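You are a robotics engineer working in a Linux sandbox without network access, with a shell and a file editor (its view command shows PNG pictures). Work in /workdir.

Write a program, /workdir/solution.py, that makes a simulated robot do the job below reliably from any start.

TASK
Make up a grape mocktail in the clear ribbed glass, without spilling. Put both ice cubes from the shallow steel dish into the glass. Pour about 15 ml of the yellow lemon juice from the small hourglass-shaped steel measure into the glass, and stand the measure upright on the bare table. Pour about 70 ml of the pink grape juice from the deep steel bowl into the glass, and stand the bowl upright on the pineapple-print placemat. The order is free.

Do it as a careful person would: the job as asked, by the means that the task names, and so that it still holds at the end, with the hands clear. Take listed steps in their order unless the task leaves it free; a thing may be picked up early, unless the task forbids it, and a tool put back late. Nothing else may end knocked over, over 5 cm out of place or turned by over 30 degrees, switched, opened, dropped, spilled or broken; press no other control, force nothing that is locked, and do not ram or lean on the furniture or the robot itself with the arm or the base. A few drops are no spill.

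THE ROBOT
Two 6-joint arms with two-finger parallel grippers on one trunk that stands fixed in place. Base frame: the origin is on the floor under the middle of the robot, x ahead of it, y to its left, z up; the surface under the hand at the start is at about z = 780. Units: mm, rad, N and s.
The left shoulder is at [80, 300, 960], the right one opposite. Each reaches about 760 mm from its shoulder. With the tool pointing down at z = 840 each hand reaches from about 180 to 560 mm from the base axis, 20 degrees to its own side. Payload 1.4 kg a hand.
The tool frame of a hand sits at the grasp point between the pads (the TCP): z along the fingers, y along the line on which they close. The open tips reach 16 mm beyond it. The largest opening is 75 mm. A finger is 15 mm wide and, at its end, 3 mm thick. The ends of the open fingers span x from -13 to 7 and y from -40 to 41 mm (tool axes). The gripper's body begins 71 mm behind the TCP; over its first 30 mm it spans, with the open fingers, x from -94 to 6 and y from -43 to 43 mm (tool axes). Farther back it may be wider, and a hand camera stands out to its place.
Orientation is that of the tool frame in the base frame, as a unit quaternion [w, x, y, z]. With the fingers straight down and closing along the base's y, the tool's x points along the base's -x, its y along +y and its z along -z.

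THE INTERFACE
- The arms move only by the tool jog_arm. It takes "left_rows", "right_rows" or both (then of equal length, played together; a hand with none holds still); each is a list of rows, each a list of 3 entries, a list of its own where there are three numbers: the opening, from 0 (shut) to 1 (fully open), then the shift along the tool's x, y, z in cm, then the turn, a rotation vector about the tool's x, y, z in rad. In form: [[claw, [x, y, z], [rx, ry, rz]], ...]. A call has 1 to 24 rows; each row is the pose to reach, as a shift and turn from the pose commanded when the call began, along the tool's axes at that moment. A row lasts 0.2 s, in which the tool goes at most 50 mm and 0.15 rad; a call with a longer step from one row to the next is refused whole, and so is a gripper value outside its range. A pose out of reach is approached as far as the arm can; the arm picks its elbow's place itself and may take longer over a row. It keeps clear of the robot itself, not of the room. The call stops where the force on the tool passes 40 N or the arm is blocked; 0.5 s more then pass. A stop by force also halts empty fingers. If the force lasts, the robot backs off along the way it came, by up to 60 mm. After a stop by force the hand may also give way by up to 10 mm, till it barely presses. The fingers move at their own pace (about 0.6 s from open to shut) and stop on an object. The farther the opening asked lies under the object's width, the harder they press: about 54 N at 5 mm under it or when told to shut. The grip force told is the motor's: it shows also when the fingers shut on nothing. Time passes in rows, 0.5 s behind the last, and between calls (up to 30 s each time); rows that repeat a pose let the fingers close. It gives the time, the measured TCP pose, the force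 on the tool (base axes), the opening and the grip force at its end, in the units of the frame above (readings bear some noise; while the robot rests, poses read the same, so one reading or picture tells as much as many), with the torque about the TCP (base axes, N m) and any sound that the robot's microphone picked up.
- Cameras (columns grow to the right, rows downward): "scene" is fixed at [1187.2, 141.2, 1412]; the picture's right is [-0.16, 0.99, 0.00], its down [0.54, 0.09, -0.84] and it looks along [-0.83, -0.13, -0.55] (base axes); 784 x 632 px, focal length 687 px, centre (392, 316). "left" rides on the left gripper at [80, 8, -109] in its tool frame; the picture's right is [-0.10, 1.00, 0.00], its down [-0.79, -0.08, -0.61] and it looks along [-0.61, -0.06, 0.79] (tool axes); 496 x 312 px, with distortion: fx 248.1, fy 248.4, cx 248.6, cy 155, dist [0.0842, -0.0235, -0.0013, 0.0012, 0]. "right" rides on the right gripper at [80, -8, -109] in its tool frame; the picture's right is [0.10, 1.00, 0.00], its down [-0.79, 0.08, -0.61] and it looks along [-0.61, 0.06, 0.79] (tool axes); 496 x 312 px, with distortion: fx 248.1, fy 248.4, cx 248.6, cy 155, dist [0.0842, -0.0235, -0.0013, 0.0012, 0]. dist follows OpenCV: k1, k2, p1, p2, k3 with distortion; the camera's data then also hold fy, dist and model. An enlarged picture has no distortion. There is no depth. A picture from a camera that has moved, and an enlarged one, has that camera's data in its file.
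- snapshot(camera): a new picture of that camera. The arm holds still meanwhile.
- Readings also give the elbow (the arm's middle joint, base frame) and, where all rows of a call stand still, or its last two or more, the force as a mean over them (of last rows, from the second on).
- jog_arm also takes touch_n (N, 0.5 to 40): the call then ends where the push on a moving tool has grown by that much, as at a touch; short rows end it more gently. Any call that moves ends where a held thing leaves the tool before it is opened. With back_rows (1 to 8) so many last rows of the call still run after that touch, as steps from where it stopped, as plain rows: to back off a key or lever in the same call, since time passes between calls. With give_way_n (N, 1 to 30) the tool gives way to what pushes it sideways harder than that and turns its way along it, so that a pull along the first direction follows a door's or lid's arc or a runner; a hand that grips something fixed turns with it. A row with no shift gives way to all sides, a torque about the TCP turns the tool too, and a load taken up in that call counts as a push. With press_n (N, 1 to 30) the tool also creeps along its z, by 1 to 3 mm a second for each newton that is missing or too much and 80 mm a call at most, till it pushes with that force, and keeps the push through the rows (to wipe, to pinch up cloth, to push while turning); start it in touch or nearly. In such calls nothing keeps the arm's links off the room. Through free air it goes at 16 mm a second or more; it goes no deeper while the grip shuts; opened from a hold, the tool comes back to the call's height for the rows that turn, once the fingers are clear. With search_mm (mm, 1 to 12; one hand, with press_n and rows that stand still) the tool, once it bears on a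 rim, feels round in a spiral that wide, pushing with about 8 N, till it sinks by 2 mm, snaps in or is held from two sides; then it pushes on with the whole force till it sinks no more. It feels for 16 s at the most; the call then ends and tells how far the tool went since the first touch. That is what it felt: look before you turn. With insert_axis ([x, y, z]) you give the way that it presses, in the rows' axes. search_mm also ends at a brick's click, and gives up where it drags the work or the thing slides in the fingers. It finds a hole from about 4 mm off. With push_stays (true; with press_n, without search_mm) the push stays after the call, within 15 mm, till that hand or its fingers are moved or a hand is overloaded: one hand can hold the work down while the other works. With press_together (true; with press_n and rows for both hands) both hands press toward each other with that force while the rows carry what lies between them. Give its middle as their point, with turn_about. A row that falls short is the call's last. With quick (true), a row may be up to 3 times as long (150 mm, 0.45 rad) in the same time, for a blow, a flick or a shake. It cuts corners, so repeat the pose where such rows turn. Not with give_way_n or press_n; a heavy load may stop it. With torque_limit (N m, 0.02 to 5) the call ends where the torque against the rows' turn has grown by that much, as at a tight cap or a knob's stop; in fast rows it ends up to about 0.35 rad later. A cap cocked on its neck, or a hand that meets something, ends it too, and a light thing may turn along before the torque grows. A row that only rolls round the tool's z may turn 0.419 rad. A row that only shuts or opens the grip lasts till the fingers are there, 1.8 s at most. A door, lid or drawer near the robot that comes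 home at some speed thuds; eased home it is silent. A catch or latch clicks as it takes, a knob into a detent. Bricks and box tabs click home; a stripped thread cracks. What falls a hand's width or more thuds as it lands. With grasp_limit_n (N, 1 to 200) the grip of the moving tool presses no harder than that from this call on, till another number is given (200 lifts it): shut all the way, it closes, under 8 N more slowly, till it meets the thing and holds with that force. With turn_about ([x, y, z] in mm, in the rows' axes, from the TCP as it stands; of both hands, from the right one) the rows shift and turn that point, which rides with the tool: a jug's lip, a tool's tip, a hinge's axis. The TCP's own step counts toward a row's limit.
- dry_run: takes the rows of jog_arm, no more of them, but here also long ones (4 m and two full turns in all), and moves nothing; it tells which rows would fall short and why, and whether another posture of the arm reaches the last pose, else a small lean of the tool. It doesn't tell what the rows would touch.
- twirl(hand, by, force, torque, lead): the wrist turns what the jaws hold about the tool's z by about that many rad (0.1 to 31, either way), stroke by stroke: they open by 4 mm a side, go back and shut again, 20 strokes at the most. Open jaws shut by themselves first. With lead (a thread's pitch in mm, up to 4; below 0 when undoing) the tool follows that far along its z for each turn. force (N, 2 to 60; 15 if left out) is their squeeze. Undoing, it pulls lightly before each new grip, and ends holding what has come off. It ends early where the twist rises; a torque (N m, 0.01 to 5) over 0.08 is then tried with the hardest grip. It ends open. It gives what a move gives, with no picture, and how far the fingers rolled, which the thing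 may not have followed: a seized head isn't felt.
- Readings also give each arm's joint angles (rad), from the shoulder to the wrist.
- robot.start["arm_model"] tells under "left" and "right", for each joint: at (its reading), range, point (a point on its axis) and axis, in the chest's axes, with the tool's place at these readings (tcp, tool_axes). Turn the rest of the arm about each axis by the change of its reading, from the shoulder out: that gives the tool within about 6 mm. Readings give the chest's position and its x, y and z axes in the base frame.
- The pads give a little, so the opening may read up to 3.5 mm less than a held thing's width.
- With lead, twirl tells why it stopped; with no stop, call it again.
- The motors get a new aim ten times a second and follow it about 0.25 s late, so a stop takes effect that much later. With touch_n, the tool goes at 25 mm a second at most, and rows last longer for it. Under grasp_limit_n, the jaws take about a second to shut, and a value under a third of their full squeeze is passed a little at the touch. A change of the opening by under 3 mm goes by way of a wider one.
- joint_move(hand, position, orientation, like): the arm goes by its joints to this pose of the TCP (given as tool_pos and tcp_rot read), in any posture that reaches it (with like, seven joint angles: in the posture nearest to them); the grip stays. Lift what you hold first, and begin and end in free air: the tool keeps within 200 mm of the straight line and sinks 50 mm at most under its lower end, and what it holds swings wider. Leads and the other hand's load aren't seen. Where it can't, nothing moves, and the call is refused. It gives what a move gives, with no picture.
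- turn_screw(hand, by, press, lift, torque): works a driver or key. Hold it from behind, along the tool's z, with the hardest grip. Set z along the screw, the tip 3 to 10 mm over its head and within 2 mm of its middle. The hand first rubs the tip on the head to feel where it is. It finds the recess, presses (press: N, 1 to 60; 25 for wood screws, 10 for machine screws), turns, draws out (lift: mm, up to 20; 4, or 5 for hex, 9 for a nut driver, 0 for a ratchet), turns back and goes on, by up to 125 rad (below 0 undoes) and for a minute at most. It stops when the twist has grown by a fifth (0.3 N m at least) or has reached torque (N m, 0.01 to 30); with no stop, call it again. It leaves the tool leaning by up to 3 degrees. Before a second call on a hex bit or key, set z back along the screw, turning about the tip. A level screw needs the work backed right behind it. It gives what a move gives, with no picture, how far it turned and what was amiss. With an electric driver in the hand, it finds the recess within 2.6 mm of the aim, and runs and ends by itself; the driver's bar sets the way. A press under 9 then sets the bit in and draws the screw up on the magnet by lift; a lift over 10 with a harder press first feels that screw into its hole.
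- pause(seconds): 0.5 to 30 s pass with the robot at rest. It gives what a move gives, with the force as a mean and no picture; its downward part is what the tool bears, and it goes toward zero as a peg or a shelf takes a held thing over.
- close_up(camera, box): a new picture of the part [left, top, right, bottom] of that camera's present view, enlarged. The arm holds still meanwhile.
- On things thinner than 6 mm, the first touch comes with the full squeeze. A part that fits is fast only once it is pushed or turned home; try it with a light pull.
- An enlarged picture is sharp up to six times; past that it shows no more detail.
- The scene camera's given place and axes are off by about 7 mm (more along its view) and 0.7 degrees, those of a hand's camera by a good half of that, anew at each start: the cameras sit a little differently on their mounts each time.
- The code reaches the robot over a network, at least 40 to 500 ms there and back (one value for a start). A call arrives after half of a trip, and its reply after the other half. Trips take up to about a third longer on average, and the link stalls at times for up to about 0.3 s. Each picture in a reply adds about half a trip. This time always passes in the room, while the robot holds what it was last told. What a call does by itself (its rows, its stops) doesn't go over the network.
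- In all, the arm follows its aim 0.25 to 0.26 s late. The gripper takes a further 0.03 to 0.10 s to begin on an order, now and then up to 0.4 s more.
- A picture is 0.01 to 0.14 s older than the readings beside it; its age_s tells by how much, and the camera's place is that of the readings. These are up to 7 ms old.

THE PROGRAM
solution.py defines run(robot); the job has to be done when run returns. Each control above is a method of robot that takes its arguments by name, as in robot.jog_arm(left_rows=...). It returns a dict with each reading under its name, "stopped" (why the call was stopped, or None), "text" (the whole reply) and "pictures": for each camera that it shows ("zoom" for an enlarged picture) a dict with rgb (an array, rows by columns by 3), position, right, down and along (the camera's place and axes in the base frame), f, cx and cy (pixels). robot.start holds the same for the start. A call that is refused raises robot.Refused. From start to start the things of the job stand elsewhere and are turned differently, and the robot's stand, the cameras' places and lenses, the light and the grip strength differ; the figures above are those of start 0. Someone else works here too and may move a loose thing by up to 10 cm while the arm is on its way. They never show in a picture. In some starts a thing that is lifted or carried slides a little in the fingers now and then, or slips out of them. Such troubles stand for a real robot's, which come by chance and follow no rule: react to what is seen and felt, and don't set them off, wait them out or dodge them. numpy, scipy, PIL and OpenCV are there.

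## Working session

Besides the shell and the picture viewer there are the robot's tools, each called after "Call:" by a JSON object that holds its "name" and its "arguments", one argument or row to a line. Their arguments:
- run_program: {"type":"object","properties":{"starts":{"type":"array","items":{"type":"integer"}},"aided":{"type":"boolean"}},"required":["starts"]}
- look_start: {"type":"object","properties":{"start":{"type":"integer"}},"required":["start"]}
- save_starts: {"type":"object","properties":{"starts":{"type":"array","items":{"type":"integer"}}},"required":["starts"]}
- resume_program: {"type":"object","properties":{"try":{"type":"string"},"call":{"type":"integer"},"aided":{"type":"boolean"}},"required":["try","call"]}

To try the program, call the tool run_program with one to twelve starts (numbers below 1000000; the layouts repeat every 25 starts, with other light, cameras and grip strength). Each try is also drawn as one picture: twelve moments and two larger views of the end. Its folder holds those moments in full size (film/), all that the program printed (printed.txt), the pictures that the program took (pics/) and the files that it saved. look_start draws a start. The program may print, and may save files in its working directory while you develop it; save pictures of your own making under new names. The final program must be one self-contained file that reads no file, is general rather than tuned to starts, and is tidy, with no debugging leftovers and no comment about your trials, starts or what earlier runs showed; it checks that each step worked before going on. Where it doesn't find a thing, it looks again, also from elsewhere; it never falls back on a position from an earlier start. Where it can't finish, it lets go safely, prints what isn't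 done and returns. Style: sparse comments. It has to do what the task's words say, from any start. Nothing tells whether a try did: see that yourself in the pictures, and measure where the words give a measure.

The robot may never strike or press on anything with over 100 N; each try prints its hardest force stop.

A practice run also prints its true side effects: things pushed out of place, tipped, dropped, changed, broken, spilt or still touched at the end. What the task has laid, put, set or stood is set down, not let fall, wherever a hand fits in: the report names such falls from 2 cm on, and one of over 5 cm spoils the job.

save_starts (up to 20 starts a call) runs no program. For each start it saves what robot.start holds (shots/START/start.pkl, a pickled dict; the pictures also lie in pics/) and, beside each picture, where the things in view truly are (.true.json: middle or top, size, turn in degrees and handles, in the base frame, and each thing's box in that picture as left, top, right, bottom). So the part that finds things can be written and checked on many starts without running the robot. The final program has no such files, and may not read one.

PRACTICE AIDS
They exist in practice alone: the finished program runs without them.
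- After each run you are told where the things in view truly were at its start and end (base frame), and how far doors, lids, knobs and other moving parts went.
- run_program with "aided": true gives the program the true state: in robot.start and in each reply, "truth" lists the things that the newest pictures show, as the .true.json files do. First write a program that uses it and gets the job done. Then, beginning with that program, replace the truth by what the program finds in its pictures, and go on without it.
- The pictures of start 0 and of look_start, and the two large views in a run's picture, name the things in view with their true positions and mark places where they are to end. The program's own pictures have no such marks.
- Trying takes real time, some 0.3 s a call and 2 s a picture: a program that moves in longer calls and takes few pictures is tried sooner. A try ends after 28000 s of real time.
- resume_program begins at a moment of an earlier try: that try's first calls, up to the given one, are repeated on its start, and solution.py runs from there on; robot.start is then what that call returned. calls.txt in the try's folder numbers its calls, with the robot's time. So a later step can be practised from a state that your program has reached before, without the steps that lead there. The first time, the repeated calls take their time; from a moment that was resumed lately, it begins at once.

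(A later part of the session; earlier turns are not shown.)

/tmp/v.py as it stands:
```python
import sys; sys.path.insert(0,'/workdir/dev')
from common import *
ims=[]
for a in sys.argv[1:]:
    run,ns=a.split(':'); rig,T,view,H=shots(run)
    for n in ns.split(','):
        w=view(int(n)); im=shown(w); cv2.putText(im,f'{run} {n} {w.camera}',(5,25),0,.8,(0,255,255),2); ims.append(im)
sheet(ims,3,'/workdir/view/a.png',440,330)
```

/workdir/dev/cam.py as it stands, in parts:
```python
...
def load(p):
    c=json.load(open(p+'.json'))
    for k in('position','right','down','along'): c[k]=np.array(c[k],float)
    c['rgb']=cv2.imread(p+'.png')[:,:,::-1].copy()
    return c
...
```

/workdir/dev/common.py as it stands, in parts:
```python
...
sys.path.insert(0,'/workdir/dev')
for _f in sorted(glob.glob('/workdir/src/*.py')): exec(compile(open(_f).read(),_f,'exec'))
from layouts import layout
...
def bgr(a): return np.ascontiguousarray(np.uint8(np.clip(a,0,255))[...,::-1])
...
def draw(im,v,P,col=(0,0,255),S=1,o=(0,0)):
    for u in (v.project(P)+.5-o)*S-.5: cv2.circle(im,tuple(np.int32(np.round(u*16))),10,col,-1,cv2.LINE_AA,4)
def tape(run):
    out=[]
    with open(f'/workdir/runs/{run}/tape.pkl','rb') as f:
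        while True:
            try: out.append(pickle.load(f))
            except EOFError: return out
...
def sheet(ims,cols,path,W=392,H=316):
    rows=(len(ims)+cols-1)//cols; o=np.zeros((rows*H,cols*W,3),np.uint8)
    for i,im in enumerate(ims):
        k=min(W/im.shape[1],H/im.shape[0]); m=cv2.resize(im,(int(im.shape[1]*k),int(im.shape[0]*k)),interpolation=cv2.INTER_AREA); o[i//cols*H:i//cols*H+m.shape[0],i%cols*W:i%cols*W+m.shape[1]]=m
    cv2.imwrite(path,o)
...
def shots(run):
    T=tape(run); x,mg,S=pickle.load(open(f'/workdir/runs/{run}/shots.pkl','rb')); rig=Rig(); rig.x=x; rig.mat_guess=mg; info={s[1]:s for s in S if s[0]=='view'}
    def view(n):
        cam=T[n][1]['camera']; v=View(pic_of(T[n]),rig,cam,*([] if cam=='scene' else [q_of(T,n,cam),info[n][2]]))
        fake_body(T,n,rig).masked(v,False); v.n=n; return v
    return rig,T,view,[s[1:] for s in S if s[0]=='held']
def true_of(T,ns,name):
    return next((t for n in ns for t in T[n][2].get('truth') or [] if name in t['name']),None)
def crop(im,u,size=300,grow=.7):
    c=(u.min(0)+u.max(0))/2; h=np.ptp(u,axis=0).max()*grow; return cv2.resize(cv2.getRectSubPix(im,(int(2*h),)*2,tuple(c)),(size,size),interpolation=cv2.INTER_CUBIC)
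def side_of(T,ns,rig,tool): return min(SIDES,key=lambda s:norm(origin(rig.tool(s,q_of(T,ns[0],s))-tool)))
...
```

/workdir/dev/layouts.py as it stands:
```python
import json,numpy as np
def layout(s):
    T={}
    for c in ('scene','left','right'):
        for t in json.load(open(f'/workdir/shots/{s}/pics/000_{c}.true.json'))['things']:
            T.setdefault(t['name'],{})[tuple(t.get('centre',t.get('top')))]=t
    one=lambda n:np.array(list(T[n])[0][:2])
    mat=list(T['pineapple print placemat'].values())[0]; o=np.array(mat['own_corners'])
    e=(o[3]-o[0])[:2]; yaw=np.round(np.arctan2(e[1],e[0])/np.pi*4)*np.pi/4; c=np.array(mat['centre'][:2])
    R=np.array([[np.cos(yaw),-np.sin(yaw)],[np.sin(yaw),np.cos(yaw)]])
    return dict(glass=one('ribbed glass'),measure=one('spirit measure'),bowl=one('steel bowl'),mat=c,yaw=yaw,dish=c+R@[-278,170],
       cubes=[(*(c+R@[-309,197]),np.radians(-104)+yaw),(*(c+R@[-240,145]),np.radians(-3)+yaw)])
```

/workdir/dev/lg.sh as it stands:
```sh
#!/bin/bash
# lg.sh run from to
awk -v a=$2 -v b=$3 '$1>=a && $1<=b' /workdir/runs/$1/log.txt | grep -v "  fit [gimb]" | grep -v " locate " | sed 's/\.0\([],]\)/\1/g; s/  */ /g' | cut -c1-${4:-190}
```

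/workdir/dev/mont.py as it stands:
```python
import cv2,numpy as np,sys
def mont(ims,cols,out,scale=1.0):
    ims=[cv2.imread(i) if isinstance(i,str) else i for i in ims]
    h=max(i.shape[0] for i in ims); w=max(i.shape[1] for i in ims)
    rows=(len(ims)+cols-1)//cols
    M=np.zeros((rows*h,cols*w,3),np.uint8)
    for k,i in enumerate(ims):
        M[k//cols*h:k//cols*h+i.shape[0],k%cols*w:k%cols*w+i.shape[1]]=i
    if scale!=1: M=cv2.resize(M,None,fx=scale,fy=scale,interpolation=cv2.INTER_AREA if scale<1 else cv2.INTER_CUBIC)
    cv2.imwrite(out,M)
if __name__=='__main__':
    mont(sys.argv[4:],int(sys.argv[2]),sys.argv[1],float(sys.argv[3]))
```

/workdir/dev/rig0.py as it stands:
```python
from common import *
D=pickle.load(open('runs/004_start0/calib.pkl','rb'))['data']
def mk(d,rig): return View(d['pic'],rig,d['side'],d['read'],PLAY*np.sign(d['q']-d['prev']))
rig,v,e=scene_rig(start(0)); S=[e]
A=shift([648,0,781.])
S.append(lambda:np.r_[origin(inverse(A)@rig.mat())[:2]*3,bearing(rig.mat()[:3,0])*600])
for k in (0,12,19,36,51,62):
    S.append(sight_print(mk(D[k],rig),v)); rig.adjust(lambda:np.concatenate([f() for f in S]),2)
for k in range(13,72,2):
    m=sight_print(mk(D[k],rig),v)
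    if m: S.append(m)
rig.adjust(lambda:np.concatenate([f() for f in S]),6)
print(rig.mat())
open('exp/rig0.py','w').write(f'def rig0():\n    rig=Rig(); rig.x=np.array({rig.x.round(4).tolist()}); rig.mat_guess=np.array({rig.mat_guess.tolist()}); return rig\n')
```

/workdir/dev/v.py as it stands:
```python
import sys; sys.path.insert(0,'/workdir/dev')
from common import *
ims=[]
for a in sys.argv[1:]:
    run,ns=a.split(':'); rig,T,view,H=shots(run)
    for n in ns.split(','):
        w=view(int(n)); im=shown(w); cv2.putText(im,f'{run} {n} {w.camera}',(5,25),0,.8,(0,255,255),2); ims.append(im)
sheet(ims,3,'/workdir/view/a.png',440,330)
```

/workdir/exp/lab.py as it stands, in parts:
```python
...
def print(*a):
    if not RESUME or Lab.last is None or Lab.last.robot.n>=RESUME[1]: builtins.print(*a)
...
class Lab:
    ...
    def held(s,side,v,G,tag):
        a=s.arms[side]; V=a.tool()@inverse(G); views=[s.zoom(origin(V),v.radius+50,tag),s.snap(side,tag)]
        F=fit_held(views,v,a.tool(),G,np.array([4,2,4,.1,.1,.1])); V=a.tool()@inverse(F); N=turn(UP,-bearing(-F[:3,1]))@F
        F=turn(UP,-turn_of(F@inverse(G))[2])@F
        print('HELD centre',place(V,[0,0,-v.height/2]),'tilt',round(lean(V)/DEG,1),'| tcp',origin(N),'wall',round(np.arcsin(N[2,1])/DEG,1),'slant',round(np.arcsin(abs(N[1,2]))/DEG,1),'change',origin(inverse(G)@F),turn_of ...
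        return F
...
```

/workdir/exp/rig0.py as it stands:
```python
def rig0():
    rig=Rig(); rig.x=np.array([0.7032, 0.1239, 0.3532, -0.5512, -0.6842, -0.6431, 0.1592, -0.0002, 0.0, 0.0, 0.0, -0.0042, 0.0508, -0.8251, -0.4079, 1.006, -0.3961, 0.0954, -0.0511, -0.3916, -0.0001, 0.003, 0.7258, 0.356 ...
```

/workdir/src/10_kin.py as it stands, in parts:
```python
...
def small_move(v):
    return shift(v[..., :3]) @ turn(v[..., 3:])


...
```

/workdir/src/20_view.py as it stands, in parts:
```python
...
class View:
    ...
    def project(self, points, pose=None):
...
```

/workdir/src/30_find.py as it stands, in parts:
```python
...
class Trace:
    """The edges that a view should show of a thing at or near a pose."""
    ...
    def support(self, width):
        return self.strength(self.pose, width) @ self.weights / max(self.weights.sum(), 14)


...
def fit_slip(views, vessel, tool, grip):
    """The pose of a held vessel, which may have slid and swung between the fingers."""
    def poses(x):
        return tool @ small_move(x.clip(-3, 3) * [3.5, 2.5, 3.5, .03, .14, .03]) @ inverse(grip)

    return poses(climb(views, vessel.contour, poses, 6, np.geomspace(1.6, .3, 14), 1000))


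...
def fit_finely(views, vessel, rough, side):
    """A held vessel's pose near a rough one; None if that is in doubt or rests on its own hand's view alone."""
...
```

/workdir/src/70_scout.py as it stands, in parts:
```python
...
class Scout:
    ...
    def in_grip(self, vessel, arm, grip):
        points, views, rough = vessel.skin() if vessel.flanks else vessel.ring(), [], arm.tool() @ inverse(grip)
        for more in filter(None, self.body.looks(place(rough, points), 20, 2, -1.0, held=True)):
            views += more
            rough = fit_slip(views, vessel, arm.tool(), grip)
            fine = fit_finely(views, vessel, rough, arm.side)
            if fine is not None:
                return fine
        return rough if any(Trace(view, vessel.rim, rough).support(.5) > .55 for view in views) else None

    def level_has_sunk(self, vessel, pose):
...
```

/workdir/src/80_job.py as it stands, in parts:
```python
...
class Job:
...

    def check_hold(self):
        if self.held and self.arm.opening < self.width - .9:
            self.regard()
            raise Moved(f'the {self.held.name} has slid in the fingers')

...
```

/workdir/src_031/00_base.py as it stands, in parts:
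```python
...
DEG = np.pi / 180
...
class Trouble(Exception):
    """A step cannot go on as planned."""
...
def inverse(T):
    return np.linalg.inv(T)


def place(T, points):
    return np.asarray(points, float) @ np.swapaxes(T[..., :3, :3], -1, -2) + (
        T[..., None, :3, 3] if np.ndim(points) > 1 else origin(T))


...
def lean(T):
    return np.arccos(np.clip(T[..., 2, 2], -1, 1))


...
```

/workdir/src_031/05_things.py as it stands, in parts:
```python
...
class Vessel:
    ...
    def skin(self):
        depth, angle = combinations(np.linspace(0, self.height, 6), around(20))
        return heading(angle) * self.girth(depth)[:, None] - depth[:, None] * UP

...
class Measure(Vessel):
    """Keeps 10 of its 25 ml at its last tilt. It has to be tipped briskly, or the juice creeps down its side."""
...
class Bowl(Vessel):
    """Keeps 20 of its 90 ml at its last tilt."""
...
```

Call:
{"name": "run_program", "arguments": {
  "starts": [81,69,166],
  "aided": true
}}

```text
start 81: the program ran to its end; ended at 1250 s after 1008 calls; force stops 0; side effects: juice bowl tipped; spilled 85 ml or g; juice bowl was dropped, not set down; something was spilt; picture: runs/033_start81/film.png
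truly, at the start (base frame, mm): ice cube middle [339.0, 397.0, 792.0], turned -104.0 degrees; ribbed glass middle [315.0, 188.0, 838.0], turned -45.0 degrees; ice cube middle [408.0, 345.0, 792.0], turned -3.0 degrees; spirit measure middle [239.0, -37.0, 824.0], turned 71.0 degrees; dark wooden table top [670.0, 200.0, 780.0], turned -90.0 degrees; steel bowl middle [684.0, 158.0, 812.0], turned 129.0 degrees; pineapple print placemat middle [648.0, 200.0, 781.0], its own corners [[468.0, 460.0, 781.0], [468.0, -60.0, 781.0], [828.0, -60.0, 781.0], [828.0, 460.0, 781.0]], 100% lying open; ice dish middle [370.0, 370.0, 798.0], turned -90.0 degrees; lemon half middle [525.0, -345.0, 813.0], turned -90.0 degrees; lemon half middle [560.0, -415.0, 811.0], turned 10.0 degrees; lemon half middle [615.0, -350.0, 814.0], turned -40.0 degrees; wooden board middle [580.0, -430.0, 788.0], turned -90.0 degrees; mint sprig middle [514.0, -506.0, 799.0], turned -105.0 degrees; black grape middle [524.0, 540.0, 791.0], turned -83.0 degrees; black grape middle [556.0, 536.0, 791.0], turned 39.0 degrees; black grape middle [515.0, 564.0, 790.0], turned -174.0 degrees
truly, at the end (base frame, mm): ribbed glass middle [315.0, 188.0, 838.0], turned -45.0 degrees; spirit measure middle [301.0, -40.0, 824.0], turned 73.0 degrees; dark wooden table top [670.0, 200.0, 780.0], turned -90.0 degrees; steel bowl middle [697.0, 162.0, 831.0], turned 149.0 degrees; pineapple print placemat middle [648.0, 200.0, 781.0], its own corners [[468.0, 460.0, 781.0], [468.0, -60.0, 781.0], [828.0, -60.0, 781.0], [828.0, 460.0, 781.0]], 100% lying open; ice dish middle [370.0, 370.0, 798.0], turned -90.0 degrees; mint sprig middle [514.0, -506.0, 799.0], turned -105.0 degrees; lemon half middle [525.0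, -345.0, 813.0], turned -90.0 degrees; black grape middle [524.0, 540.0, 791.0], turned -83.0 degrees; black grape middle [515.0, 564.0, 790.0], turned -174.0 degrees; lemon half middle [560.0, -415.0, 811.0], turned 10.0 degrees; black grape middle [510.0, 591.0, 791.0], turned 67.0 degrees; mint sprig middle [580.0, -511.0, 799.0], turned -80.0 degrees; black grape middle [556.0, 536.0, 791.0], turned 39.0 degrees; black grape middle [528.0, 607.0, 790.0], turned 144.0 degrees; wooden board middle [580.0, -430.0, 788.0], turned -90.0 degrees
truly, parts that move: blender speed dial turns from 0 (shut) to 120 (open) degrees: 0 at the start, 0 to 0 on the way, 0 at the end; left table drawer slides from 0 (shut) to 320 (open) mm: 0 at the start, 0 to 0 on the way, 0 at the end; kitchen scale tare button slides from 0 (shut) to 2 (open) mm: -0 at the start, -0 to -0 on the way, -0 at the end
81 !! take_cube an ice cube has been moved
231 !! look_from_elsewhere the right arm was stopped in row 1 (left hand): the held thing left the tool; the commanded pose is now the me
The bowl has slipped out of the fingers; juice may have been spilt.
346 !! search the bowl is not to be seen standing anywhere
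458 !! search the bowl is not to be seen standing anywhere
570 !! search the bowl is not to be seen standing anywhere
677 !! search the bowl is not to be seen standing anywhere
782 !! search the bowl is not to be seen standing anywhere
898 !! search the bowl is not to be seen standing anywhere
1006 !! search the bowl is not to be seen standing anywhere
Not done: pouring the grape juice and standing the bowl on the placemat (the bowl is not to be seen standing anywhere).

start 69: the program ran to its end; ended at 405 s after 265 calls; force stops 0; side effects: none; picture: runs/033_start69/film.png
truly, at the start (base frame, mm): ice cube middle [389.0, 47.0, 792.0], turned -104.0 degrees; ribbed glass middle [355.0, -119.0, 838.0], turned 154.0 degrees; ice cube middle [458.0, -5.0, 792.0], turned -3.0 degrees; spirit measure middle [424.0, -267.0, 824.0], turned -65.0 degrees; dark wooden table top [720.0, -150.0, 780.0], turned -90.0 degrees; steel bowl middle [745.0, -102.0, 812.0], turned 16.0 degrees; pineapple print placemat middle [698.0, -150.0, 781.0], its own corners [[518.0, 110.0, 781.0], [518.0, -410.0, 781.0], [878.0, -410.0, 781.0], [878.0, 110.0, 781.0]], 100% lying open; black grape middle [560.0, 241.0, 791.0], turned 67.0 degrees; kitchen scale tare button middle [544.0, 415.0, 799.0], slid to -0.0 (shut 0.0, open 2.0); black grape middle [578.0, 257.0, 790.0], turned 144.0 degrees; black grape middle [565.0, 214.0, 790.0], turned -174.0 degrees; sugar spoon middle [608.0, 338.0, 784.0], turned 2.0 degrees; black grape middle [600.0, 272.0, 790.0], turned 12.0 degrees; black grape middle [574.0, 190.0, 791.0], turned -83.0 degrees; black grape middle [605.0, 245.0, 790.0], turned -19.0 degrees; grape dish middle [610.0, 225.0, 798.0],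 turned -90.0 degrees
truly, at the end (base frame, mm): ribbed glass middle [355.0, -119.0, 838.0], turned 154.0 degrees; spirit measure middle [421.0, -265.0, 824.0], turned -61.0 degrees; dark wooden table top [720.0, -150.0, 780.0], turned -90.0 degrees; steel bowl middle [732.0, -99.0, 812.0], turned 12.0 degrees; pineapple print placemat middle [698.0, -150.0, 781.0], its own corners [[518.0, 110.0, 781.0], [518.0, -410.0, 781.0], [878.0, -410.0, 781.0], [878.0, 110.0, 781.0]], 100% lying open; kitchen scale tare button middle [544.0, 415.0, 799.0], slid to -0.0 (shut 0.0, open 2.0); kitchen scale middle [630.0, 470.0, 789.0], turned -90.0 degrees; lemon half middle [575.0, -695.0, 813.0], turned -90.0 degrees; sugar spoon middle [608.0, 338.0, 784.0], turned 2.0 degrees; black grape middle [560.0, 241.0, 791.0], turned 67.0 degrees; black grape middle [578.0, 257.0, 790.0], turned 144.0 degrees; black grape middle [600.0, 272.0, 790.0], turned 12.0 degrees; black grape middle [565.0, 214.0, 790.0], turned -174.0 degrees; black grape middle [605.0, 245.0, 790.0], turned -19.0 degrees; black grape middle [632.0, 267.0, 791.0], turned -5.0 degrees; lemon half middle [665.0, -700.0, 814.0], turned -40.0 degrees
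truly, parts that move: kitchen scale tare button slides from 0 (shut) to 2 (open) mm: -0 at the start, -0 to -0 on the way, -0 at the end; blender speed dial turns from 0 (shut) to 120 (open) degrees: 0 at the start, 0 to 0 on the way, 0 at the end; left table drawer slides from 0 (shut) to 320 (open) mm: 0 at the start, 0 to 0 on the way, 0 at the end

start 166: the program ran to its end; ended at 435 s after 265 calls; force stops 0; side effects: none; picture: runs/033_start166/film.png
truly, at the start (base frame, mm): ice cube middle [379.0, -101.0, 792.0], turned -149.0 degrees; ribbed glass middle [206.0, -234.0, 838.0], turned -89.0 degrees; ice cube middle [391.0, -186.0, 792.0], turned -48.0 degrees; spirit measure middle [16.0, -500.0, 824.0], turned 58.0 degrees; dark wooden table top [474.0, -474.0, 780.0], turned -135.0 degrees; steel bowl middle [595.0, -421.0, 812.0], turned 52.0 degrees; pineapple print placemat middle [458.0, -458.0, 781.0], its own corners [[515.0, -147.0, 781.0], [147.0, -515.0, 781.0], [402.0, -769.0, 781.0], [769.0, -402.0, 781.0]], 100% lying open; ice dish middle [382.0, -141.0, 798.0], turned -135.0 degrees; black grape middle [611.0, -130.0, 791.0], turned -128.0 degrees; black grape middle [622.0, -106.0, 790.0], turned 141.0 degrees; black grape middle [655.0, -133.0, 791.0], turned 74.0 degrees; grape dish middle [661.0, -131.0, 798.0], turned -135.0 degrees; left table drawer middle [507.0, -68.0, 679.0], slid to 0.0 (shut 0.0, open 320.0); black grape middle [637.0, -85.0, 791.0], turned 22.0 degrees; black grape middle [672.0, -113.0, 790.0], turned -64.0 degrees; black grape middle [661.0, -86.0, 790.0], turned 99.0 degrees
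truly, at the end (base frame, mm): ribbed glass middle [206.0, -234.0, 838.0], turned -89.0 degrees; spirit measure middle [17.0, -548.0, 824.0], turned 87.0 degrees; dark wooden table top [474.0, -474.0, 780.0], turned -135.0 degrees; steel bowl middle [579.0, -438.0, 812.0], turned 23.0 degrees; pineapple print placemat middle [458.0, -458.0, 781.0], its own corners [[515.0, -147.0, 781.0], [147.0, -515.0, 781.0], [402.0, -769.0, 781.0], [769.0, -402.0, 781.0]], 100% lying open; ice dish middle [382.0, -141.0, 798.0], turned -135.0 degrees; black grape middle [611.0, -130.0, 791.0], turned -128.0 degrees; black grape middle [631.0, -156.0, 791.0], turned -6.0 degrees; black grape middle [654.0, -185.0, 791.0], turned 170.0 degrees; black grape middle [622.0, -106.0, 790.0], turned 141.0 degrees; black grape middle [664.0, -165.0, 790.0], turned -107.0 degrees; black grape middle [655.0, -133.0, 791.0], turned 74.0 degrees; grape dish middle [661.0, -131.0, 798.0], turned -135.0 degrees; black grape middle [690.0, -169.0, 790.0], turned 5.0 degrees; black grape middle [637.0, -85.0, 791.0], turned 22.0 degrees; black grape middle [680.0, -141.0, 791.0], turned -89.0 degrees
truly, parts that move: left table drawer slides from 0 (shut) to 320 (open) mm: 0 at the start, 0 to 0 on the way, 0 at the end; right table drawer slides from 0 (shut) to 320 (open) mm: 0 at the start, 0 to 0 on the way, 0 at the end; blender paddle turns from 0 (shut) to 180 (open) degrees: -0 at the start, -0 to -0 on the way, -0 at the end; kitchen scale tare button slides from 0 (shut) to 2 (open) mm: -0 at the start, -0 to -0 on the way, -0 at the end; blender speed dial turns from 0 (shut) to 120 (open) degrees: 0 at the start, 0 to 0 on the way, 0 at the end
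```

```bash
cd /workdir && grep -E "HELD|==|shore|!!" runs/031_start191/log.txt | sed 's/  */ /g' | cut -c1-170 | sed -n '/take measure/,/stand bowl/p'; grep -E "HELD" runs/031_start166/log.txt runs/031_start66/log.txt | sed 's/  */ /g' | grep "tilt 5" | cut -c1-150; cd dev; export OMP_NUM_THREADS=1; python glass2.py 031_start191:206:-234 031_start66:206:-234 031_start216:206:-234 031_start91:206:-234 2>&1 | tail -5
```

```text
 159 248 == take measure
 170 266 == pour measure
 176 275 HELD [ 256.1 -265.9 953.8] tilt 1.0 true [([262.0, -267.0, 952.0], 1)] change [ 0.6 -0.1 3. ] [ 0.6 1. -1. ] opening 23.8 dz -3
 179 282 HELD [ 242.6 -258.9 903.6] tilt 13.7 true [([250.0, -262.0, 904.0], 20)] change [ 2. 0.6 -0.9] [-0.7 4.4 -0.8] opening 23.8 dz -2
 189 291 HELD [ 245.9 -261.2 913.3] tilt 61.1 true [([253.0, -263.0, 913.0], 63)] change [-0.6 0. 0.2] [ 0.4 -4.3 0.2] opening 23.5 dz -2
 192 296 HELD [ 256. -266. 864.3] tilt 3.0 true [([261.0, -267.0, 863.0], 2)] change [-1.6 -0.6 0.7] [ 0.9 -2.8 -0.3] opening 23.5 dz -3
 194 296 shore scene 193 (6, 19) 0.13
 194 296 shore scene 193 (22, 33) 0.41
 194 296 == stand measure
 200 312 HELD [ 30.2 -530.7 848.1] tilt 1.7 true [([34.0, -530.0, 846.0], 2)] change [-0.7 -0.2 -0.1] [-0.7 1.1 3. ] opening 23.5 dz -3
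 209 325 == add_juice bowl
 211 325 == take bowl
 230 350 == pour bowl
 238 359 HELD [ 249.6 -150.2 955.4] tilt 3.6 true [([256.0, -152.0, 955.0], 3)] change [ 1.9 -3. 4.1] [ 2.7 2.3 -0.6] opening 6.1 dz -2
 242 367 HELD [ 244.6 -158.2 927.1] tilt 30.8 true [([250.0, -160.0, 927.0], 31)] change [ 1.2 -1.7 -1.1] [-0.1 -0.3 -1.9] opening 6.1 dz -1
 252 379 HELD [ 236.8 -168.1 948.3] tilt 57.9 true [([243.0, -169.0, 948.0], 57)] change [-0.6 2. 0.2] [-0.4 -0.2 0.2] opening 5.8 dz -2
 256 385 HELD [ 250.2 -152.2 890.6] tilt 1.0 true [([255.0, -153.0, 890.0], 1)] change [-0.7 -1.1 0.5] [ 0.4 0.8 -0.3] opening 5.8 dz -1
 257 385 shore scene 257 (46.5, 50.5) 0.19
 257 385 shore scene 257 (53.5, 61) 0.69
 257 385 == stand bowl
runs/031_start166/log.txt: 356 569 HELD [ 228.9 -158.5 951.8] tilt 57.9 true [([230.0, -162.0, 950.0], 58)] change [ 3.1 -1.6 -1. ] [-0.7 -0.7 -2.2] o
runs/031_start66/log.txt: 182 325 HELD [ 212. -284.2 907.7] tilt 55.7 true [([220.0, -286.0, 908.0], 57)] change [ 0.8 0.1 -1.3] [-0. 0.7 0.6] opening
runs/031_start66/log.txt: 244 445 HELD [ 238.2 -300.3 948.6] tilt 56.6 true [([246.0, -301.0, 948.0], 57)] change [ 0. -1.5 -0.2] [ 0.6 -0.1 -0.7] ope
031_start191 tan 1.27 height 55.4 57
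031_start66 tan 2.11 height 22.4 57
031_start216 tan 1.20 height 51.8 56
031_start91 tan 0.96 height 48.2 56
```

```bash
cd /workdir && dev/lg.sh 033_start81 208 236; sed -n '221,234p' runs/033_start81/calls.txt | cut -c1-150; cd dev; python - <<'E'
from common import *
T=tape('033_start81')
for n in range(218,236):
    r=T[n][2]
    if isinstance(r,dict): print(n,T[n][0],T[n][1].get('camera',''),[ (k,len(v)) for k,v in T[n][1].items() if 'rows' in k],r.get('clock'),r.get('left_tool_pos'),r.get('left_opening'),r.get('left_grasp_force'),[(t['centre'],t['tilt']) for t in r.get('truth') or [] if 'bowl' in t['name']])
E
python v.py 033_start81:226,227,228,229,230 2>&1 | tail -1
```

```text
 210 349 == add_juice bowl
 211 352 elsewhere left True
 213 352 == take bowl
 214 355 plan left grip [ 55.8 0. -20.3] axis [-4.6 -4.2 -7.8]
 218 360 above 0 16 left [-0. 0.7 1.1 0.6 0.1 -0.8]
 225 369 grip 0 -> 6.1 miss [ 1. -1. 0.8]
 226 371 == pour bowl
 229 374 fit_held [('scene', 228), ('left', 229)] 10.1 False
 231 377 !! look_from_elsewhere Trouble the right arm was stopped in row 1 (left hand): the held thing left the tool; the commanded pose is now the measured one ['look_from_elsewhere', '<gen
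 232 378 grip 0 -> 0.0 miss [ 8. 0. 17.7]
 233 379 grip 10 -> 10.1 miss [ 7.9 -0.9 17.8]
 233 379 == add_juice bowl
221 363.8 s close_up
222 365.4 s jog_arm
223 367.5 s jog_arm
224 367.7 s close_up
225 369.2 s jog_arm
226 370.9 s jog_arm
227 373.5 s jog_arm
228 373.7 s close_up
229 374.1 s close_up
230 376.0 s jog_arm
231 376.9 s joint_move
232 378.0 s jog_arm
233 379.3 s jog_arm
234 379.5 s close_up
218 close_up left [] None None None None [([684.0, 158.0, 812.0], 0)]
219 jog_arm  [('left_rows', 7)] 363.2 [636.0, 227.2, 882.6] 30.2 0.1 [([684.0, 158.0, 812.0], 0)]
220 close_up scene [] None None None None [([684.0, 158.0, 812.0], 0)]
221 close_up left [] None None None None [([684.0, 158.0, 812.0], 0)]
222 jog_arm  [('left_rows', 4)] 365.4 [640.6, 222.2, 872.3] 30.2 0.0 [([684.0, 158.0, 812.0], 0)]
223 jog_arm  [('left_rows', 7)] 367.5 [653.1, 202.0, 830.3] 30.2 0.0 [([684.0, 158.0, 812.0], 0)]
224 close_up scene [] None None None None [([684.0, 158.0, 812.0], 0)]
225 jog_arm  [('left_rows', 2)] 369.2 [655.1, 200.7, 831.3] 6.1 50.8 [([687.0, 159.0, 814.0], 3)]
226 jog_arm  [('left_rows', 5)] 370.9 [655.9, 200.4, 856.0] 6.1 51.2 [([688.0, 159.0, 836.0], 3)]
227 jog_arm  [('left_rows', 9)] 373.5 [661.0, 198.9, 987.0] 0.0 35.3 [([694.0, 159.0, 831.0], 63)]
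228 close_up scene [] None None None None [([694.0, 161.0, 831.0], 62)]
229 close_up left [] None None None None [([693.0, 161.0, 831.0], 61)]
230 jog_arm  [('right_rows', 14)] 376.0 [660.9, 199.7, 987.3] 0.0 36.0 [([693.0, 161.0, 831.0], 61)]
231 joint_move  [] 376.9 [661.0, 199.7, 987.2] 0.0 36.1 [([693.0, 161.0, 831.0], 61)]
232 jog_arm  [('left_rows', 2)] 378.0 [661.0, 199.7, 987.2] 0.0 35.8 [([693.0, 161.0, 831.0], 61)]
233 jog_arm  [('left_rows', 2)] 379.3 [660.9, 199.5, 987.2] 10.1 0.1 [([693.0, 161.0, 831.0], 61)]
234 close_up scene [] None None None None [([693.0, 161.0, 831.0], 61)]
235 close_up scene [] None None None None [([693.0, 161.0, 831.0], 61)]
KeyError: 'camera'
```

```bash
cd /workdir && ls -d runs/0{17,18,19,20,24,27,28,29,30,31,33}_* | wc -l; grep -H -E "bowl has (slid|slipped)|bowl hangs" runs/*/printed.txt | sed 's/runs.//; s/.printed.txt//' | cut -c1-110; echo; grep -H -E "measure has (slipped)|measure hangs" runs/*/printed.txt | sed 's/runs.//; s/.printed.txt//' | cut -c1-110; grep -n "def fit_finely" -A42 src/30_find.py
```

```text
102
028_start54:The bowl has slipped out of the fingers; juice may have been spilt.
028_start55:221 !! regard the bowl hangs from the fingertips
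028_start55:253 !! come_above the bowl has slid in the fingers
033_start81:The bowl has slipped out of the fingers; juice may have been spilt.

106:def fit_finely(views, vessel, rough, side):
107-    """A held vessel's pose near a rough one; None if that is in doubt or rests on its own hand's view alone."""
108-    def poses(x):
109-        return rough @ shift(middle) @ small_move(x @ np.diag([1, 1, 1, .02, .02, 0])[:5]) @ shift(-middle)
110-
111-    middle, traces = -vessel.height / 2 * UP, []
112-    for view in views:
113-        x = climb([view], vessel.contour, lambda x: poses(1.2 * x), 5, np.geomspace(.7, .1, 12), 400)
114-        trace = Trace(view, vessel.contour, poses(1.2 * x))
115-        if trace.support(.3) > .5:
116-            traces.append((trace, np.sqrt(trace.weights) * (trace.strength(trace.pose, .3) > .3)))
117-    if all(trace.view.camera == side for trace, _ in traces):
118-        return None
119-
120-    # Each camera may be placed a little wrongly, but the shape in its picture holds all the same.
121-    def misses(x):
122-        return np.concatenate([x[:5] / 4, x[5:] / 1.5] + [
123-            ((place(poses(x[:5]) - trace.pose, trace.points) + off) * trace.normals).sum(1) * weights / .5
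124-            for off, (trace, weights) in zip(x[5:].reshape(-1, 3), traces)])
125-
126-    fit = least_squares(misses, np.zeros(5 + 3 * len(traces)), loss='soft_l1')
127-    doubts = np.sqrt(np.diag(inverse(fit.jac.T @ fit.jac + 1e-6 * np.eye(len(fit.x)))))
128-    return poses(fit.x[:5]) if (doubts[:5] < [2.3, 2.3, 2.3, .7, .7]).all() else None
129-
130-
131-def shore_support(view, vessel, pose, depths):
132-    """How well the view shows the juice's edge somewhere between two depths under a vessel's rim."""
133-    return max(Trace(view, partial(vessel.shore, depth), pose).support(.4) for depth in np.arange(*depths, .5))
134-
135-
136-def rim_spots(views, vessel, middle, half, allowed, count=6):
137-    ring = vessel.ring(240)
138-    spots = outline_spots(views, [(ring, heading(bearing(ring)))], np.r_[middle[:2], vessel.top], half, 1.5, count,
139-                          allowed)
140-    return [spot for spot, _ in spots]
141-
142-
143-def holds_grapes(sightings):
144-    """Whether the inside of a dish is speckled and purple rather than smooth and grey."""
145-    speckle, green = [], []
146-    for view, at in sightings:
147-        image, seen = view.flatten(level_grid(np.r_[at[:2], TABLE + 18], 39, 1.5))
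148-        tone = np.log(blur(image.mean(-1), 1) + 10)
```

```bash
cd /workdir && grep "fit_held" runs/031_start191/log.txt | head -5; sed -n 78,105p src/30_find.py; cd dev; export OMP_NUM_THREADS=1; cat > d191.py <<'E'
from common import *
rig,T,view,H=shots('031_start191')
m=Measure(); ims=[]
for ns,name,tool,grip in H:
    if name!='measure' or not 175<ns[-1]<190: continue
    V=[view(n) for n in ns]; prior=tool@inverse(grip)
    rough=fit_slip(V,m,tool,grip); fine=fit_finely(V,m,rough,'right'); fine2=fit_finely(V,m,prior,'right')
    print(ns,[None if P is None else (round(lean(P)/DEG,1),[round(Trace(v,m.contour,P).support(.3),2) for v in V]) for P in (prior,rough,fine,fine2)])
    for v in V:
        im=bgr(v.rgb)
        for P,c in ((prior,(0,255,0)),(fine,(0,0,255))):
            if P is not None:
                t=Trace(v,m.contour,P); draw(im,v,place(P,t.points),c)
        ims.append(crop(im,v.project(place(prior,m.skin())),400,.6))
sheet(ims,3,'/workdir/view/a.png',400,400)
E
python d191.py
```

```text
 176   275   fit_held [('right', 176)] 1.0 False
 179   282   fit_held [('right', 179)] 13.7 False
 189   291   fit_held [('right', 189)] 61.1 False
 192   296   fit_held [('right', 192)] 3.0 False
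 200   312   fit_held [('scene', 199), ('right', 200)] 1.5 True
    """The rim's middle near a spot, and how well the view bears it out."""
    def poses(x):
        return shift(spot + x @ [4 * X, 4 * Y])

    pose = poses(climb([view], vessel.rim, poses, 2, np.geomspace(.8, .2, 4), 200))
    return origin(pose), Trace(view, vessel.rim, pose).support(.5)


def fit_slip(views, vessel, tool, grip):
    """The pose of a held vessel, which may have slid and swung between the fingers."""
    def poses(x):
        return tool @ small_move(x.clip(-3, 3) * [3.5, 2.5, 3.5, .03, .14, .03]) @ inverse(grip)

    return poses(climb(views, vessel.contour, poses, 6, np.geomspace(1.6, .3, 14), 1000))


def fit_slide(views, vessel, tool, grip):
    """Like fit_slip, for a vessel that may have slid as far as the fingertips and tilted there."""
    def poses(x):
        move = small_move(x.clip(-2.5, 2.5) * [7, 4, 7, .17, .17, .17])
        return tool @ shift(tips) @ move @ shift(sunk - tips) @ inverse(grip)

    fits, tips = [], 12 * UP
    for sunk in np.outer([8, 20, 32], -unit(grip[2, :3] * [1, 0, 1])):
        fits.append(poses(climb(views, vessel.contour, poses, 6, np.geomspace(3, .4, 24), 1500)))
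    return max(fits, key=lambda pose: sum(Trace(view, vessel.contour, pose).support(.6) for view in views))


[176] [(np.float64(0.2), [np.float64(0.42)]), (np.float64(1.0), [np.float64(0.79)]), None, None]
[179] [(np.float64(18.2), [np.float64(0.43)]), (np.float64(13.7), [np.float64(0.67)]), None, None]
[189] [(np.float64(56.8), [np.float64(0.63)]), (np.float64(61.1), [np.float64(0.74)]), None, None]
```

View /workdir/view/a.png

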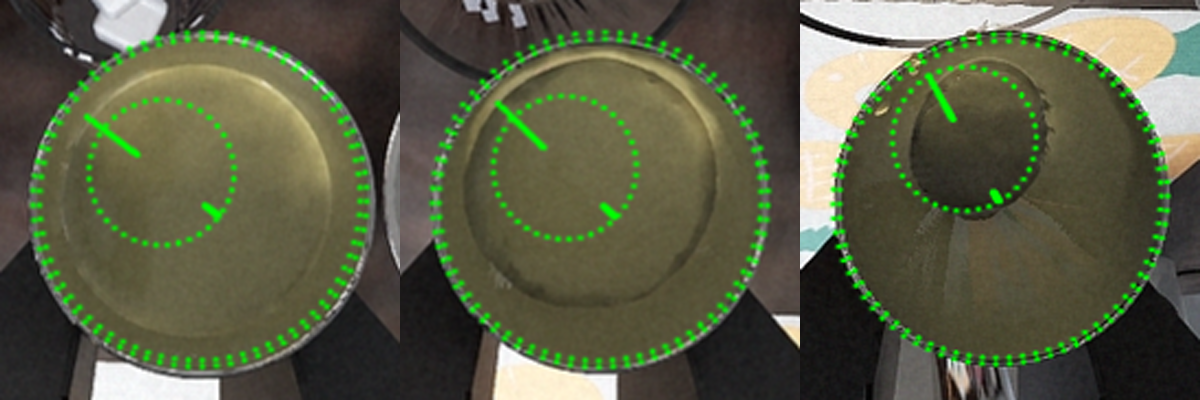

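```bash
cd /workdir && grep -n "^def climb" -A22 src/30_find.py; grep -n "^class Trace" -A24 src/30_find.py; for f in runs/0{24,27,28,30,31,33}*/log.txt; do awk -v f=$f '/== pour/{p=$5} /== stand/{p=""} /fit_held/{l=$NF} /HELD/{if(p!=""&&l=="False")n[p]++} END{for(k in n)print f,k,n[k]}' $f; done
```

```text
64:def climb(views, contour, poses, count, widths, crowd):
65-    """The parameters (each of spread 1) of the pose that fits best, by a search that narrows with the edges."""
66-    rng = np.random.default_rng(0)
67-    traces = [Trace(view, contour, poses(np.zeros(count))) for view in views]
68-    x = rng.normal(size=(4 * crowd, count)) * rng.uniform(.1, 1.3, (4 * crowd, 1))
69-    for width in widths:
70-        fit = sum(trace.strength(poses(x), width) @ trace.weights for trace in traces)
71-        best = x[np.argsort(.22 * (x * x).sum(1) - fit)[:crowd // 20]]
72-        a, b, c = best[rng.integers(0, len(best), (3, crowd))]
73-        x = np.vstack([best, a + (b - c) * rng.uniform(0, .8, (crowd, 1)) + rng.normal(size=a.shape) * width / 25])
74-    return best[0]
75-
76-
77-def fit_standing(view, vessel, spot):
78-    """The rim's middle near a spot, and how well the view bears it out."""
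79-    def poses(x):
80-        return shift(spot + x @ [4 * X, 4 * Y])
81-
82-    pose = poses(climb([view], vessel.rim, poses, 2, np.geomspace(.8, .2, 4), 200))
83-    return origin(pose), Trace(view, vessel.rim, pose).support(.5)
84-
85-
86-def fit_slip(views, vessel, tool, grip):
44:class Trace:
45-    """The edges that a view should show of a thing at or near a pose."""
46-
47-    def __init__(self, view, contour, pose):
48-        self.view, self.camera, self.pose = view, view.pose(), pose
49-        eye = place(inverse(pose), origin(self.camera))
50-        self.points, ways, weights = contour(eye)
51-        self.weights = weights * view.sees(place(pose, self.points))
52-        self.normals = unit(np.cross(ways, self.points - eye)) @ pose[:3, :3].T
53-        here, onward = view.project(place(pose, [self.points, self.points + ways / 10]))
54-        self.across, self.scale = -doubled(unit(onward - here + 1e-9)), view.focal[0] / norm(eye)
55-
56-    def strength(self, poses, width):
57-        pixels = self.view.project(place(poses, self.points), self.camera)
58-        return (sample(self.view.edges(width * self.scale), pixels) * self.across).sum(-1)
59-
60-    def support(self, width):
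61-        return self.strength(self.pose, width) @ self.weights / max(self.weights.sum(), 14)
62-
63-
64-def climb(views, contour, poses, count, widths, crowd):
65-    """The parameters (each of spread 1) of the pose that fits best, by a search that narrows with the edges."""
66-    rng = np.random.default_rng(0)
67-    traces = [Trace(view, contour, poses(np.zeros(count))) for view in views]
68-    x = rng.normal(size=(4 * crowd, count)) * rng.uniform(.1, 1.3, (4 * crowd, 1))
runs/024_start36/log.txt measure 4
runs/027_start42/log.txt measure 2
runs/027_start43/log.txt measure 1
runs/028_start55/log.txt measure 1
runs/028_start56/log.txt measure 5
runs/028_start58/log.txt measure 1
runs/028_start61/log.txt measure 1
runs/031_start191/log.txt measure 4
runs/031_start66/log.txt measure 4
runs/031_start73/log.txt measure 1
runs/033_start166/log.txt measure 4
runs/033_start69/log.txt measure 4
```

```bash
cd /workdir/dev && export OMP_NUM_THREADS=1; cat > own1.py <<'E'
from common import *
k=int(sys.argv[1]); runs=sorted(p.split('/')[-2] for p in glob.glob('/workdir/runs/03[013]*/shots.pkl')+glob.glob('/workdir/runs/02[0-8]*/shots.pkl'))[k::2]
m=Measure(); out={}
for run in runs:
    try: rig,T,view,H=shots(run)
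    except Exception as e: continue
    rec=[]
    for ns,name,tool,grip in H:
        if name!='measure': continue
        side=side_of(T,ns,rig,tool); own=[n for n in ns if T[n][1]['camera']==side]
        if not own: continue
        if rec and rec[-1]['n']==own[0]: rec.pop()
        if len(rec)>=3: break
        V=[view(n) for n in ns]; v=view(own[0])
        fine=fit_finely(V,m,fit_slip(V,m,tool,grip),side) if len(V)>1 else None
        rough=fit_slip([v],m,tool,grip); t=Trace(v,m.contour,rough); tr=true_of(T,own,'measure')
        rec.append(dict(n=own[0],tool=tool,grip=grip,fine=fine,rough=rough,points=t.points,normals=t.normals,w=t.weights,true=tr and tr['tilt']))
    out[run]=rec; pickle.dump(out,open(f'own{k}.pkl','wb'))
E
timeout 570 python own1.py 0 & timeout 570 python own1.py 1; wait
cat > own2.py <<'E'
from common import *
D={**pickle.load(open('own0.pkl','rb')),**pickle.load(open('own1.pkl','rb'))}
def least(r,grip,spread,sig,loss):
    def poses(x): return r['tool']@small_move(x*spread)@inverse(grip)
    def misses(x): return np.r_[x,(place(poses(x)-r['rough'],r['points'])*r['normals']).sum(1)*np.sqrt(r['w'])/sig]
    return poses(least_squares(misses,np.zeros(6),loss=loss).x)
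def score(f,name):
    E=[];N=[]
    for run,rec in D.items():
        if len(rec)<2: continue
        grip=rec[0]['grip']
        for r in rec:
            P=f(r,grip); grip=inverse(P)@r['tool']
            ref=lean(r['fine'])/DEG if r['fine'] is not None else r['true']
            if ref is not None and ref>12: E.append(lean(P)/DEG-ref); N.append((run,r['n']))
    E=np.array(E); print(name,len(E),'mean %.2f rms %.2f p90 %.1f'%(E.mean(),np.sqrt((E**2).mean()),np.percentile(abs(E),90)),np.sort(abs(E))[-4:],N[abs(E).argmax()])
score(lambda r,g:r['rough'],'rough')
for spread in ([3.5,2.5,3.5,.03,.14,.03],[1.5,1.5,2,.02,.14,.02],[1.5,1.5,2,.02,.06,.02],[1.5,1.5,2,.02,.04,.02],[1,1.5,1.5,.01,.06,.01],[.8,1,1,.01,.1,.01],[1.5,2,2,.005,.06,.005]):
  for sig,loss in ((1,'linear'),(3,'linear'),(6,'linear')):
    score(lambda r,g:least(r,g,np.array(spread),sig,loss),f'{spread} {sig}')
E
python own2.py
```

```text
rough 130 mean 0.03 rms 1.92 p90 3.3 [5.18 5.98 6.28 6.96] ('028_start61', 179)
[3.5, 2.5, 3.5, 0.03, 0.14, 0.03] 1 130 mean -0.33 rms 1.44 p90 2.3 [3.44 4.31 4.56 5.67] ('024_start34', 166)
[3.5, 2.5, 3.5, 0.03, 0.14, 0.03] 3 130 mean -0.79 rms 1.57 p90 2.4 [3.7  3.92 4.37 6.08] ('024_start34', 166)
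[3.5, 2.5, 3.5, 0.03, 0.14, 0.03] 6 130 mean -0.96 rms 1.54 p90 2.5 [3.38 3.49 3.72 3.95] ('024_start32', 366)
[1.5, 1.5, 2, 0.02, 0.14, 0.02] 1 130 mean -0.52 rms 1.43 p90 2.2 [3.48 3.81 3.99 5.73] ('024_start34', 166)
[1.5, 1.5, 2, 0.02, 0.14, 0.02] 3 130 mean -0.72 rms 1.46 p90 2.4 [3.34 3.35 4.11 4.13] ('020_start18', 168)
[1.5, 1.5, 2, 0.02, 0.14, 0.02] 6 130 mean -0.88 rms 1.53 p90 2.5 [3.28 3.4  4.11 4.18] ('020_start18', 168)
[1.5, 1.5, 2, 0.02, 0.06, 0.02] 1 130 mean -0.57 rms 1.23 p90 1.9 [3.03 3.24 3.5  3.83] ('024_start34', 166)
[1.5, 1.5, 2, 0.02, 0.06, 0.02] 3 130 mean -0.84 rms 1.33 p90 2.1 [2.76 3.29 3.41 3.49] ('024_start32', 366)
[1.5, 1.5, 2, 0.02, 0.06, 0.02] 6 130 mean -1.07 rms 1.61 p90 2.4 [4.08 4.71 4.8  4.93] ('028_start62', 161)
[1.5, 1.5, 2, 0.02, 0.04, 0.02] 1 130 mean -0.65 rms 1.16 p90 2.1 [2.66 2.71 2.79 3.03] ('024_start32', 366)
[1.5, 1.5, 2, 0.02, 0.04, 0.02] 3 130 mean -0.97 rms 1.44 p90 2.3 [3.56 3.6  3.62 3.75] ('024_start34', 173)
[1.5, 1.5, 2, 0.02, 0.04, 0.02] 6 130 mean -1.30 rms 2.02 p90 3.0 [6.6  7.02 7.07 7.23] ('028_start62', 161)
[1, 1.5, 1.5, 0.01, 0.06, 0.01] 1 130 mean -0.60 rms 1.30 p90 2.0 [2.96 3.27 3.69 3.74] ('024_start32', 366)
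[1, 1.5, 1.5, 0.01, 0.06, 0.01] 3 130 mean -0.80 rms 1.37 p90 2.2 [2.94 3.07 3.72 3.77] ('020_start18', 168)
[1, 1.5, 1.5, 0.01, 0.06, 0.01] 6 130 mean -1.07 rms 1.69 p90 2.5 [4.43 4.86 5.07 5.19] ('027_start47', 160)
[0.8, 1, 1, 0.01, 0.1, 0.01] 1 130 mean -0.68 rms 1.57 p90 2.6 [4.22 4.27 4.33 5.96] ('024_start34', 166)
[0.8, 1, 1, 0.01, 0.1, 0.01] 3 130 mean -0.89 rms 1.57 p90 2.5 [3.42 3.62 4.28 4.32] ('020_start18', 168)
[0.8, 1, 1, 0.01, 0.1, 0.01] 6 130 mean -1.06 rms 1.75 p90 2.8 [3.8  4.2  4.23 4.35] ('020_start18', 168)
[1.5, 2, 2, 0.005, 0.06, 0.005] 1 130 mean -0.59 rms 1.23 p90 1.9 [3.   3.26 3.53 4.  ] ('024_start34', 166)
[1.5, 2, 2, 0.005, 0.06, 0.005] 3 130 mean -0.85 rms 1.32 p90 2.0 [2.78 3.28 3.42 3.52] ('024_start32', 366)
[1.5, 2, 2, 0.005, 0.06, 0.005] 6 130 mean -1.08 rms 1.61 p90 2.3 [4.06 4.7  4.74 4.91] ('028_start62', 161)
```

```bash
cd /workdir && python - <<'E'
def sub(path,a,b):
    path='/workdir/src/'+path
    s=open(path).read(); assert s.count(a)==1,(path,a,s.count(a)); open(path,'w').write(s.replace(a,b))
sub('30_find.py','''/ max(self.weights.sum(), 14)
''','''/ max(self.weights.sum(), 14)

    def misses(self, pose, offset=0.0):
        """How far the edges of another pose lie beside these."""
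        return ((place(pose - self.pose, self.points) + offset) * self.normals).sum(1)
''')
sub('30_find.py','''        return np.concatenate([x[:5] / 4, x[5:] / 1.5] + [
            ((place(poses(x[:5]) - trace.pose, trace.points) + off) * trace.normals).sum(1) * weights / .5
            for off, (trace, weights) in zip(x[5:].reshape(-1, 3), traces)])
''','''        return np.concatenate([x[:5] / 4, x[5:] / 1.5] + [
            trace.misses(poses(x[:5]), offset) * weights / .5
            for offset, (trace, weights) in zip(x[5:].reshape(-1, 3), traces)])
''')
sub('30_find.py','''def shore_support(''','''def least_slip(views, vessel, rough, tool, grip):
    """Of the poses that look like a rough one in the views, the one that is nearest to the old grip."""
    def poses(x):
        return tool @ small_move(x * [1.5, 1.5, 2, .02, .045, .02]) @ inverse(grip)

    def misses(x):
        return np.concatenate([x] + [trace.misses(poses(x)) * np.sqrt(trace.weights) for trace in traces])

    traces = [Trace(view, vessel.contour, rough) for view in views]
    return poses(least_squares(misses, np.zeros(6)).x)


def shore_support(''')
sub('70_scout.py','''        return rough if any(Trace(view, vessel.rim, rough).support(.5) > .55 for view in views) else None
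''','''        views = [view for view in views if Trace(view, vessel.rim, rough).support(.5) > .55]
        return least_slip(views, vessel, rough, arm.tool(), grip) if views else None
''')
sub('80_job.py','''    def check_hold(self):
        if self.held and''','''    def check_hold(self):
        if self.held and self.arm.opening < self.held.widths[0]:
            raise Trouble(f'the {self.held.name} has slipped out')
        if self.held and''')
E
./build.sh exp/log.py; python dev/lint.py | tail -4; cd dev; export OMP_NUM_THREADS=1; python - <<'E'
from common import *
rig,T,view,H=shots('031_start191')
for ns,name,tool,grip in H[:7]:
    m=Measure() if name=='measure' else Bowl()
    V=[view(n) for n in ns if T[n][1]['camera']=='right']; rough=fit_slip(V,m,tool,grip)
    print(name,ns,lean(rough)/DEG,lean(least_slip(V,m,rough,tool,grip))/DEG,true_of(T,ns,name)['tilt'])
E
cd ..; for r in 033_start166 033_start69; do grep -E "HELD|hidden" runs/$r/log.txt | sed 's/  */ /g' | cut -c1-90 | head -5; done
```

```text
undefined set()
unused set()
unknown attrs set()
long [] 1879
measure [176] 0.9806335626188012 0.3268880103396434 1
measure [179] 13.724297376947764 16.31741201583973 20
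measure [189] 61.0645342828376 57.564138859420666 63
measure [192] 3.0290727568470097 1.402809315075887 2
measure [199, 200] 0.5538263439864698 0.5015068786150382 2
bowl [237, 238] 3.024379380485616 2.9730232454301424 3
bowl [241, 242] 30.850964244527745 30.88256038530602 31
 174 274 HELD [ 245.4 -278.3 912.1] tilt 2.8 true [([249.0, -279.0, 910.0], 3)] change [-3
 177 280 HELD [ 236.8 -268.8 904.5] tilt 18.3 true [([241.0, -270.0, 903.0], 18)] change [
 182 286 HELD [ 242.7 -271.1 905.8] tilt 60.3 true [([245.0, -272.0, 906.0], 61)] change [
 185 291 HELD [ 248.9 -277.3 865. ] tilt 1.1 true [([253.0, -278.0, 864.0], 1)] change [-1
 191 303 HELD [ 11.1 -541.2 846.5] tilt 1.6 true [([15.0, -543.0, 844.0], 2)] change [-1.2
 166 267 HELD [ 380. -172. 964.6] tilt 1.1 true [([385.0, -174.0, 964.0], 0)] change [-0.8
 169 274 HELD [ 373.5 -158.2 902.8] tilt 18.9 true [([380.0, -160.0, 902.0], 19)] change [
 177 283 HELD [ 374.8 -160.2 910. ] tilt 57.9 true [([381.0, -163.0, 909.0], 57)] change [
 180 288 HELD [ 379.5 -169.4 865.6] tilt 0.3 true [([385.0, -171.0, 865.0], 1)] change [-1
 189 299 HELD [ 418.2 -263.6 848.5] tilt 0.8 true [([423.0, -267.0, 848.0], 1)] change [0.
```

```bash
cd /workdir && grep -E "HELD" runs/033_start166/log.txt | sed 's/  */ /g' | cut -c1-170 | head -4; for f in runs/0{24,27,28,30,31,33}*/log.txt; do sed -n '/pour measure/,/stand measure/p' $f | grep HELD | sed -E 's/.*tilt ([0-9.]+) true.*, ([0-9]+)\)\].*/\2/' | awk '$1>35 && $1<100{printf "%s ",$1}'; done; echo; for f in runs/0{24,27,28,30,31,33}*/log.txt; do sed -n '/pour bowl/,/stand bowl/p' $f | grep HELD | sed -E 's/.*tilt ([0-9.]+) true.*, ([0-9]+)\)\].*/\2/' | awk '$1>42 && $1<100{printf "%s ",$1}'; done
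```

```text
 174 274 HELD [ 245.4 -278.3 912.1] tilt 2.8 true [([249.0, -279.0, 910.0], 3)] change [-3.9 -2. 2. ] [ 0.4 -3.1 0.4] opening 22.6 dz -2
 177 280 HELD [ 236.8 -268.8 904.5] tilt 18.3 true [([241.0, -270.0, 903.0], 18)] change [ 0.1 0.3 -0.1] [-0.2 -0.3 -0.9] opening 22.6 dz -2
 182 286 HELD [ 242.7 -271.1 905.8] tilt 60.3 true [([245.0, -272.0, 906.0], 61)] change [-3.6 -0.3 -3.9] [ 0.2 -3.6 -1.4] opening 22.1 dz 2
 185 291 HELD [ 248.9 -277.3 865. ] tilt 1.1 true [([253.0, -278.0, 864.0], 1)] change [-1.4 0.6 3.1] [-0.7 -0.4 -0.2] opening 22.1 dz -2
57 57 57 57 57 60 58 57 57 57 57 57 57 57 57 61 57 57 57 56 57 57 57 57 57 57 57 57 57 57 56 57 57 57 57 63 57 57 57 57 57 56 58 56 57 61 57 57 
56 57 56 57 56 57 56 56 57 56 57 56 56 56 56 57 57 56 56 57 56 56 57 56 56 56 56 56 55 56 57 56 56 59 58 57 56 57 57 56 56 57 56 56 56 57 56 
```

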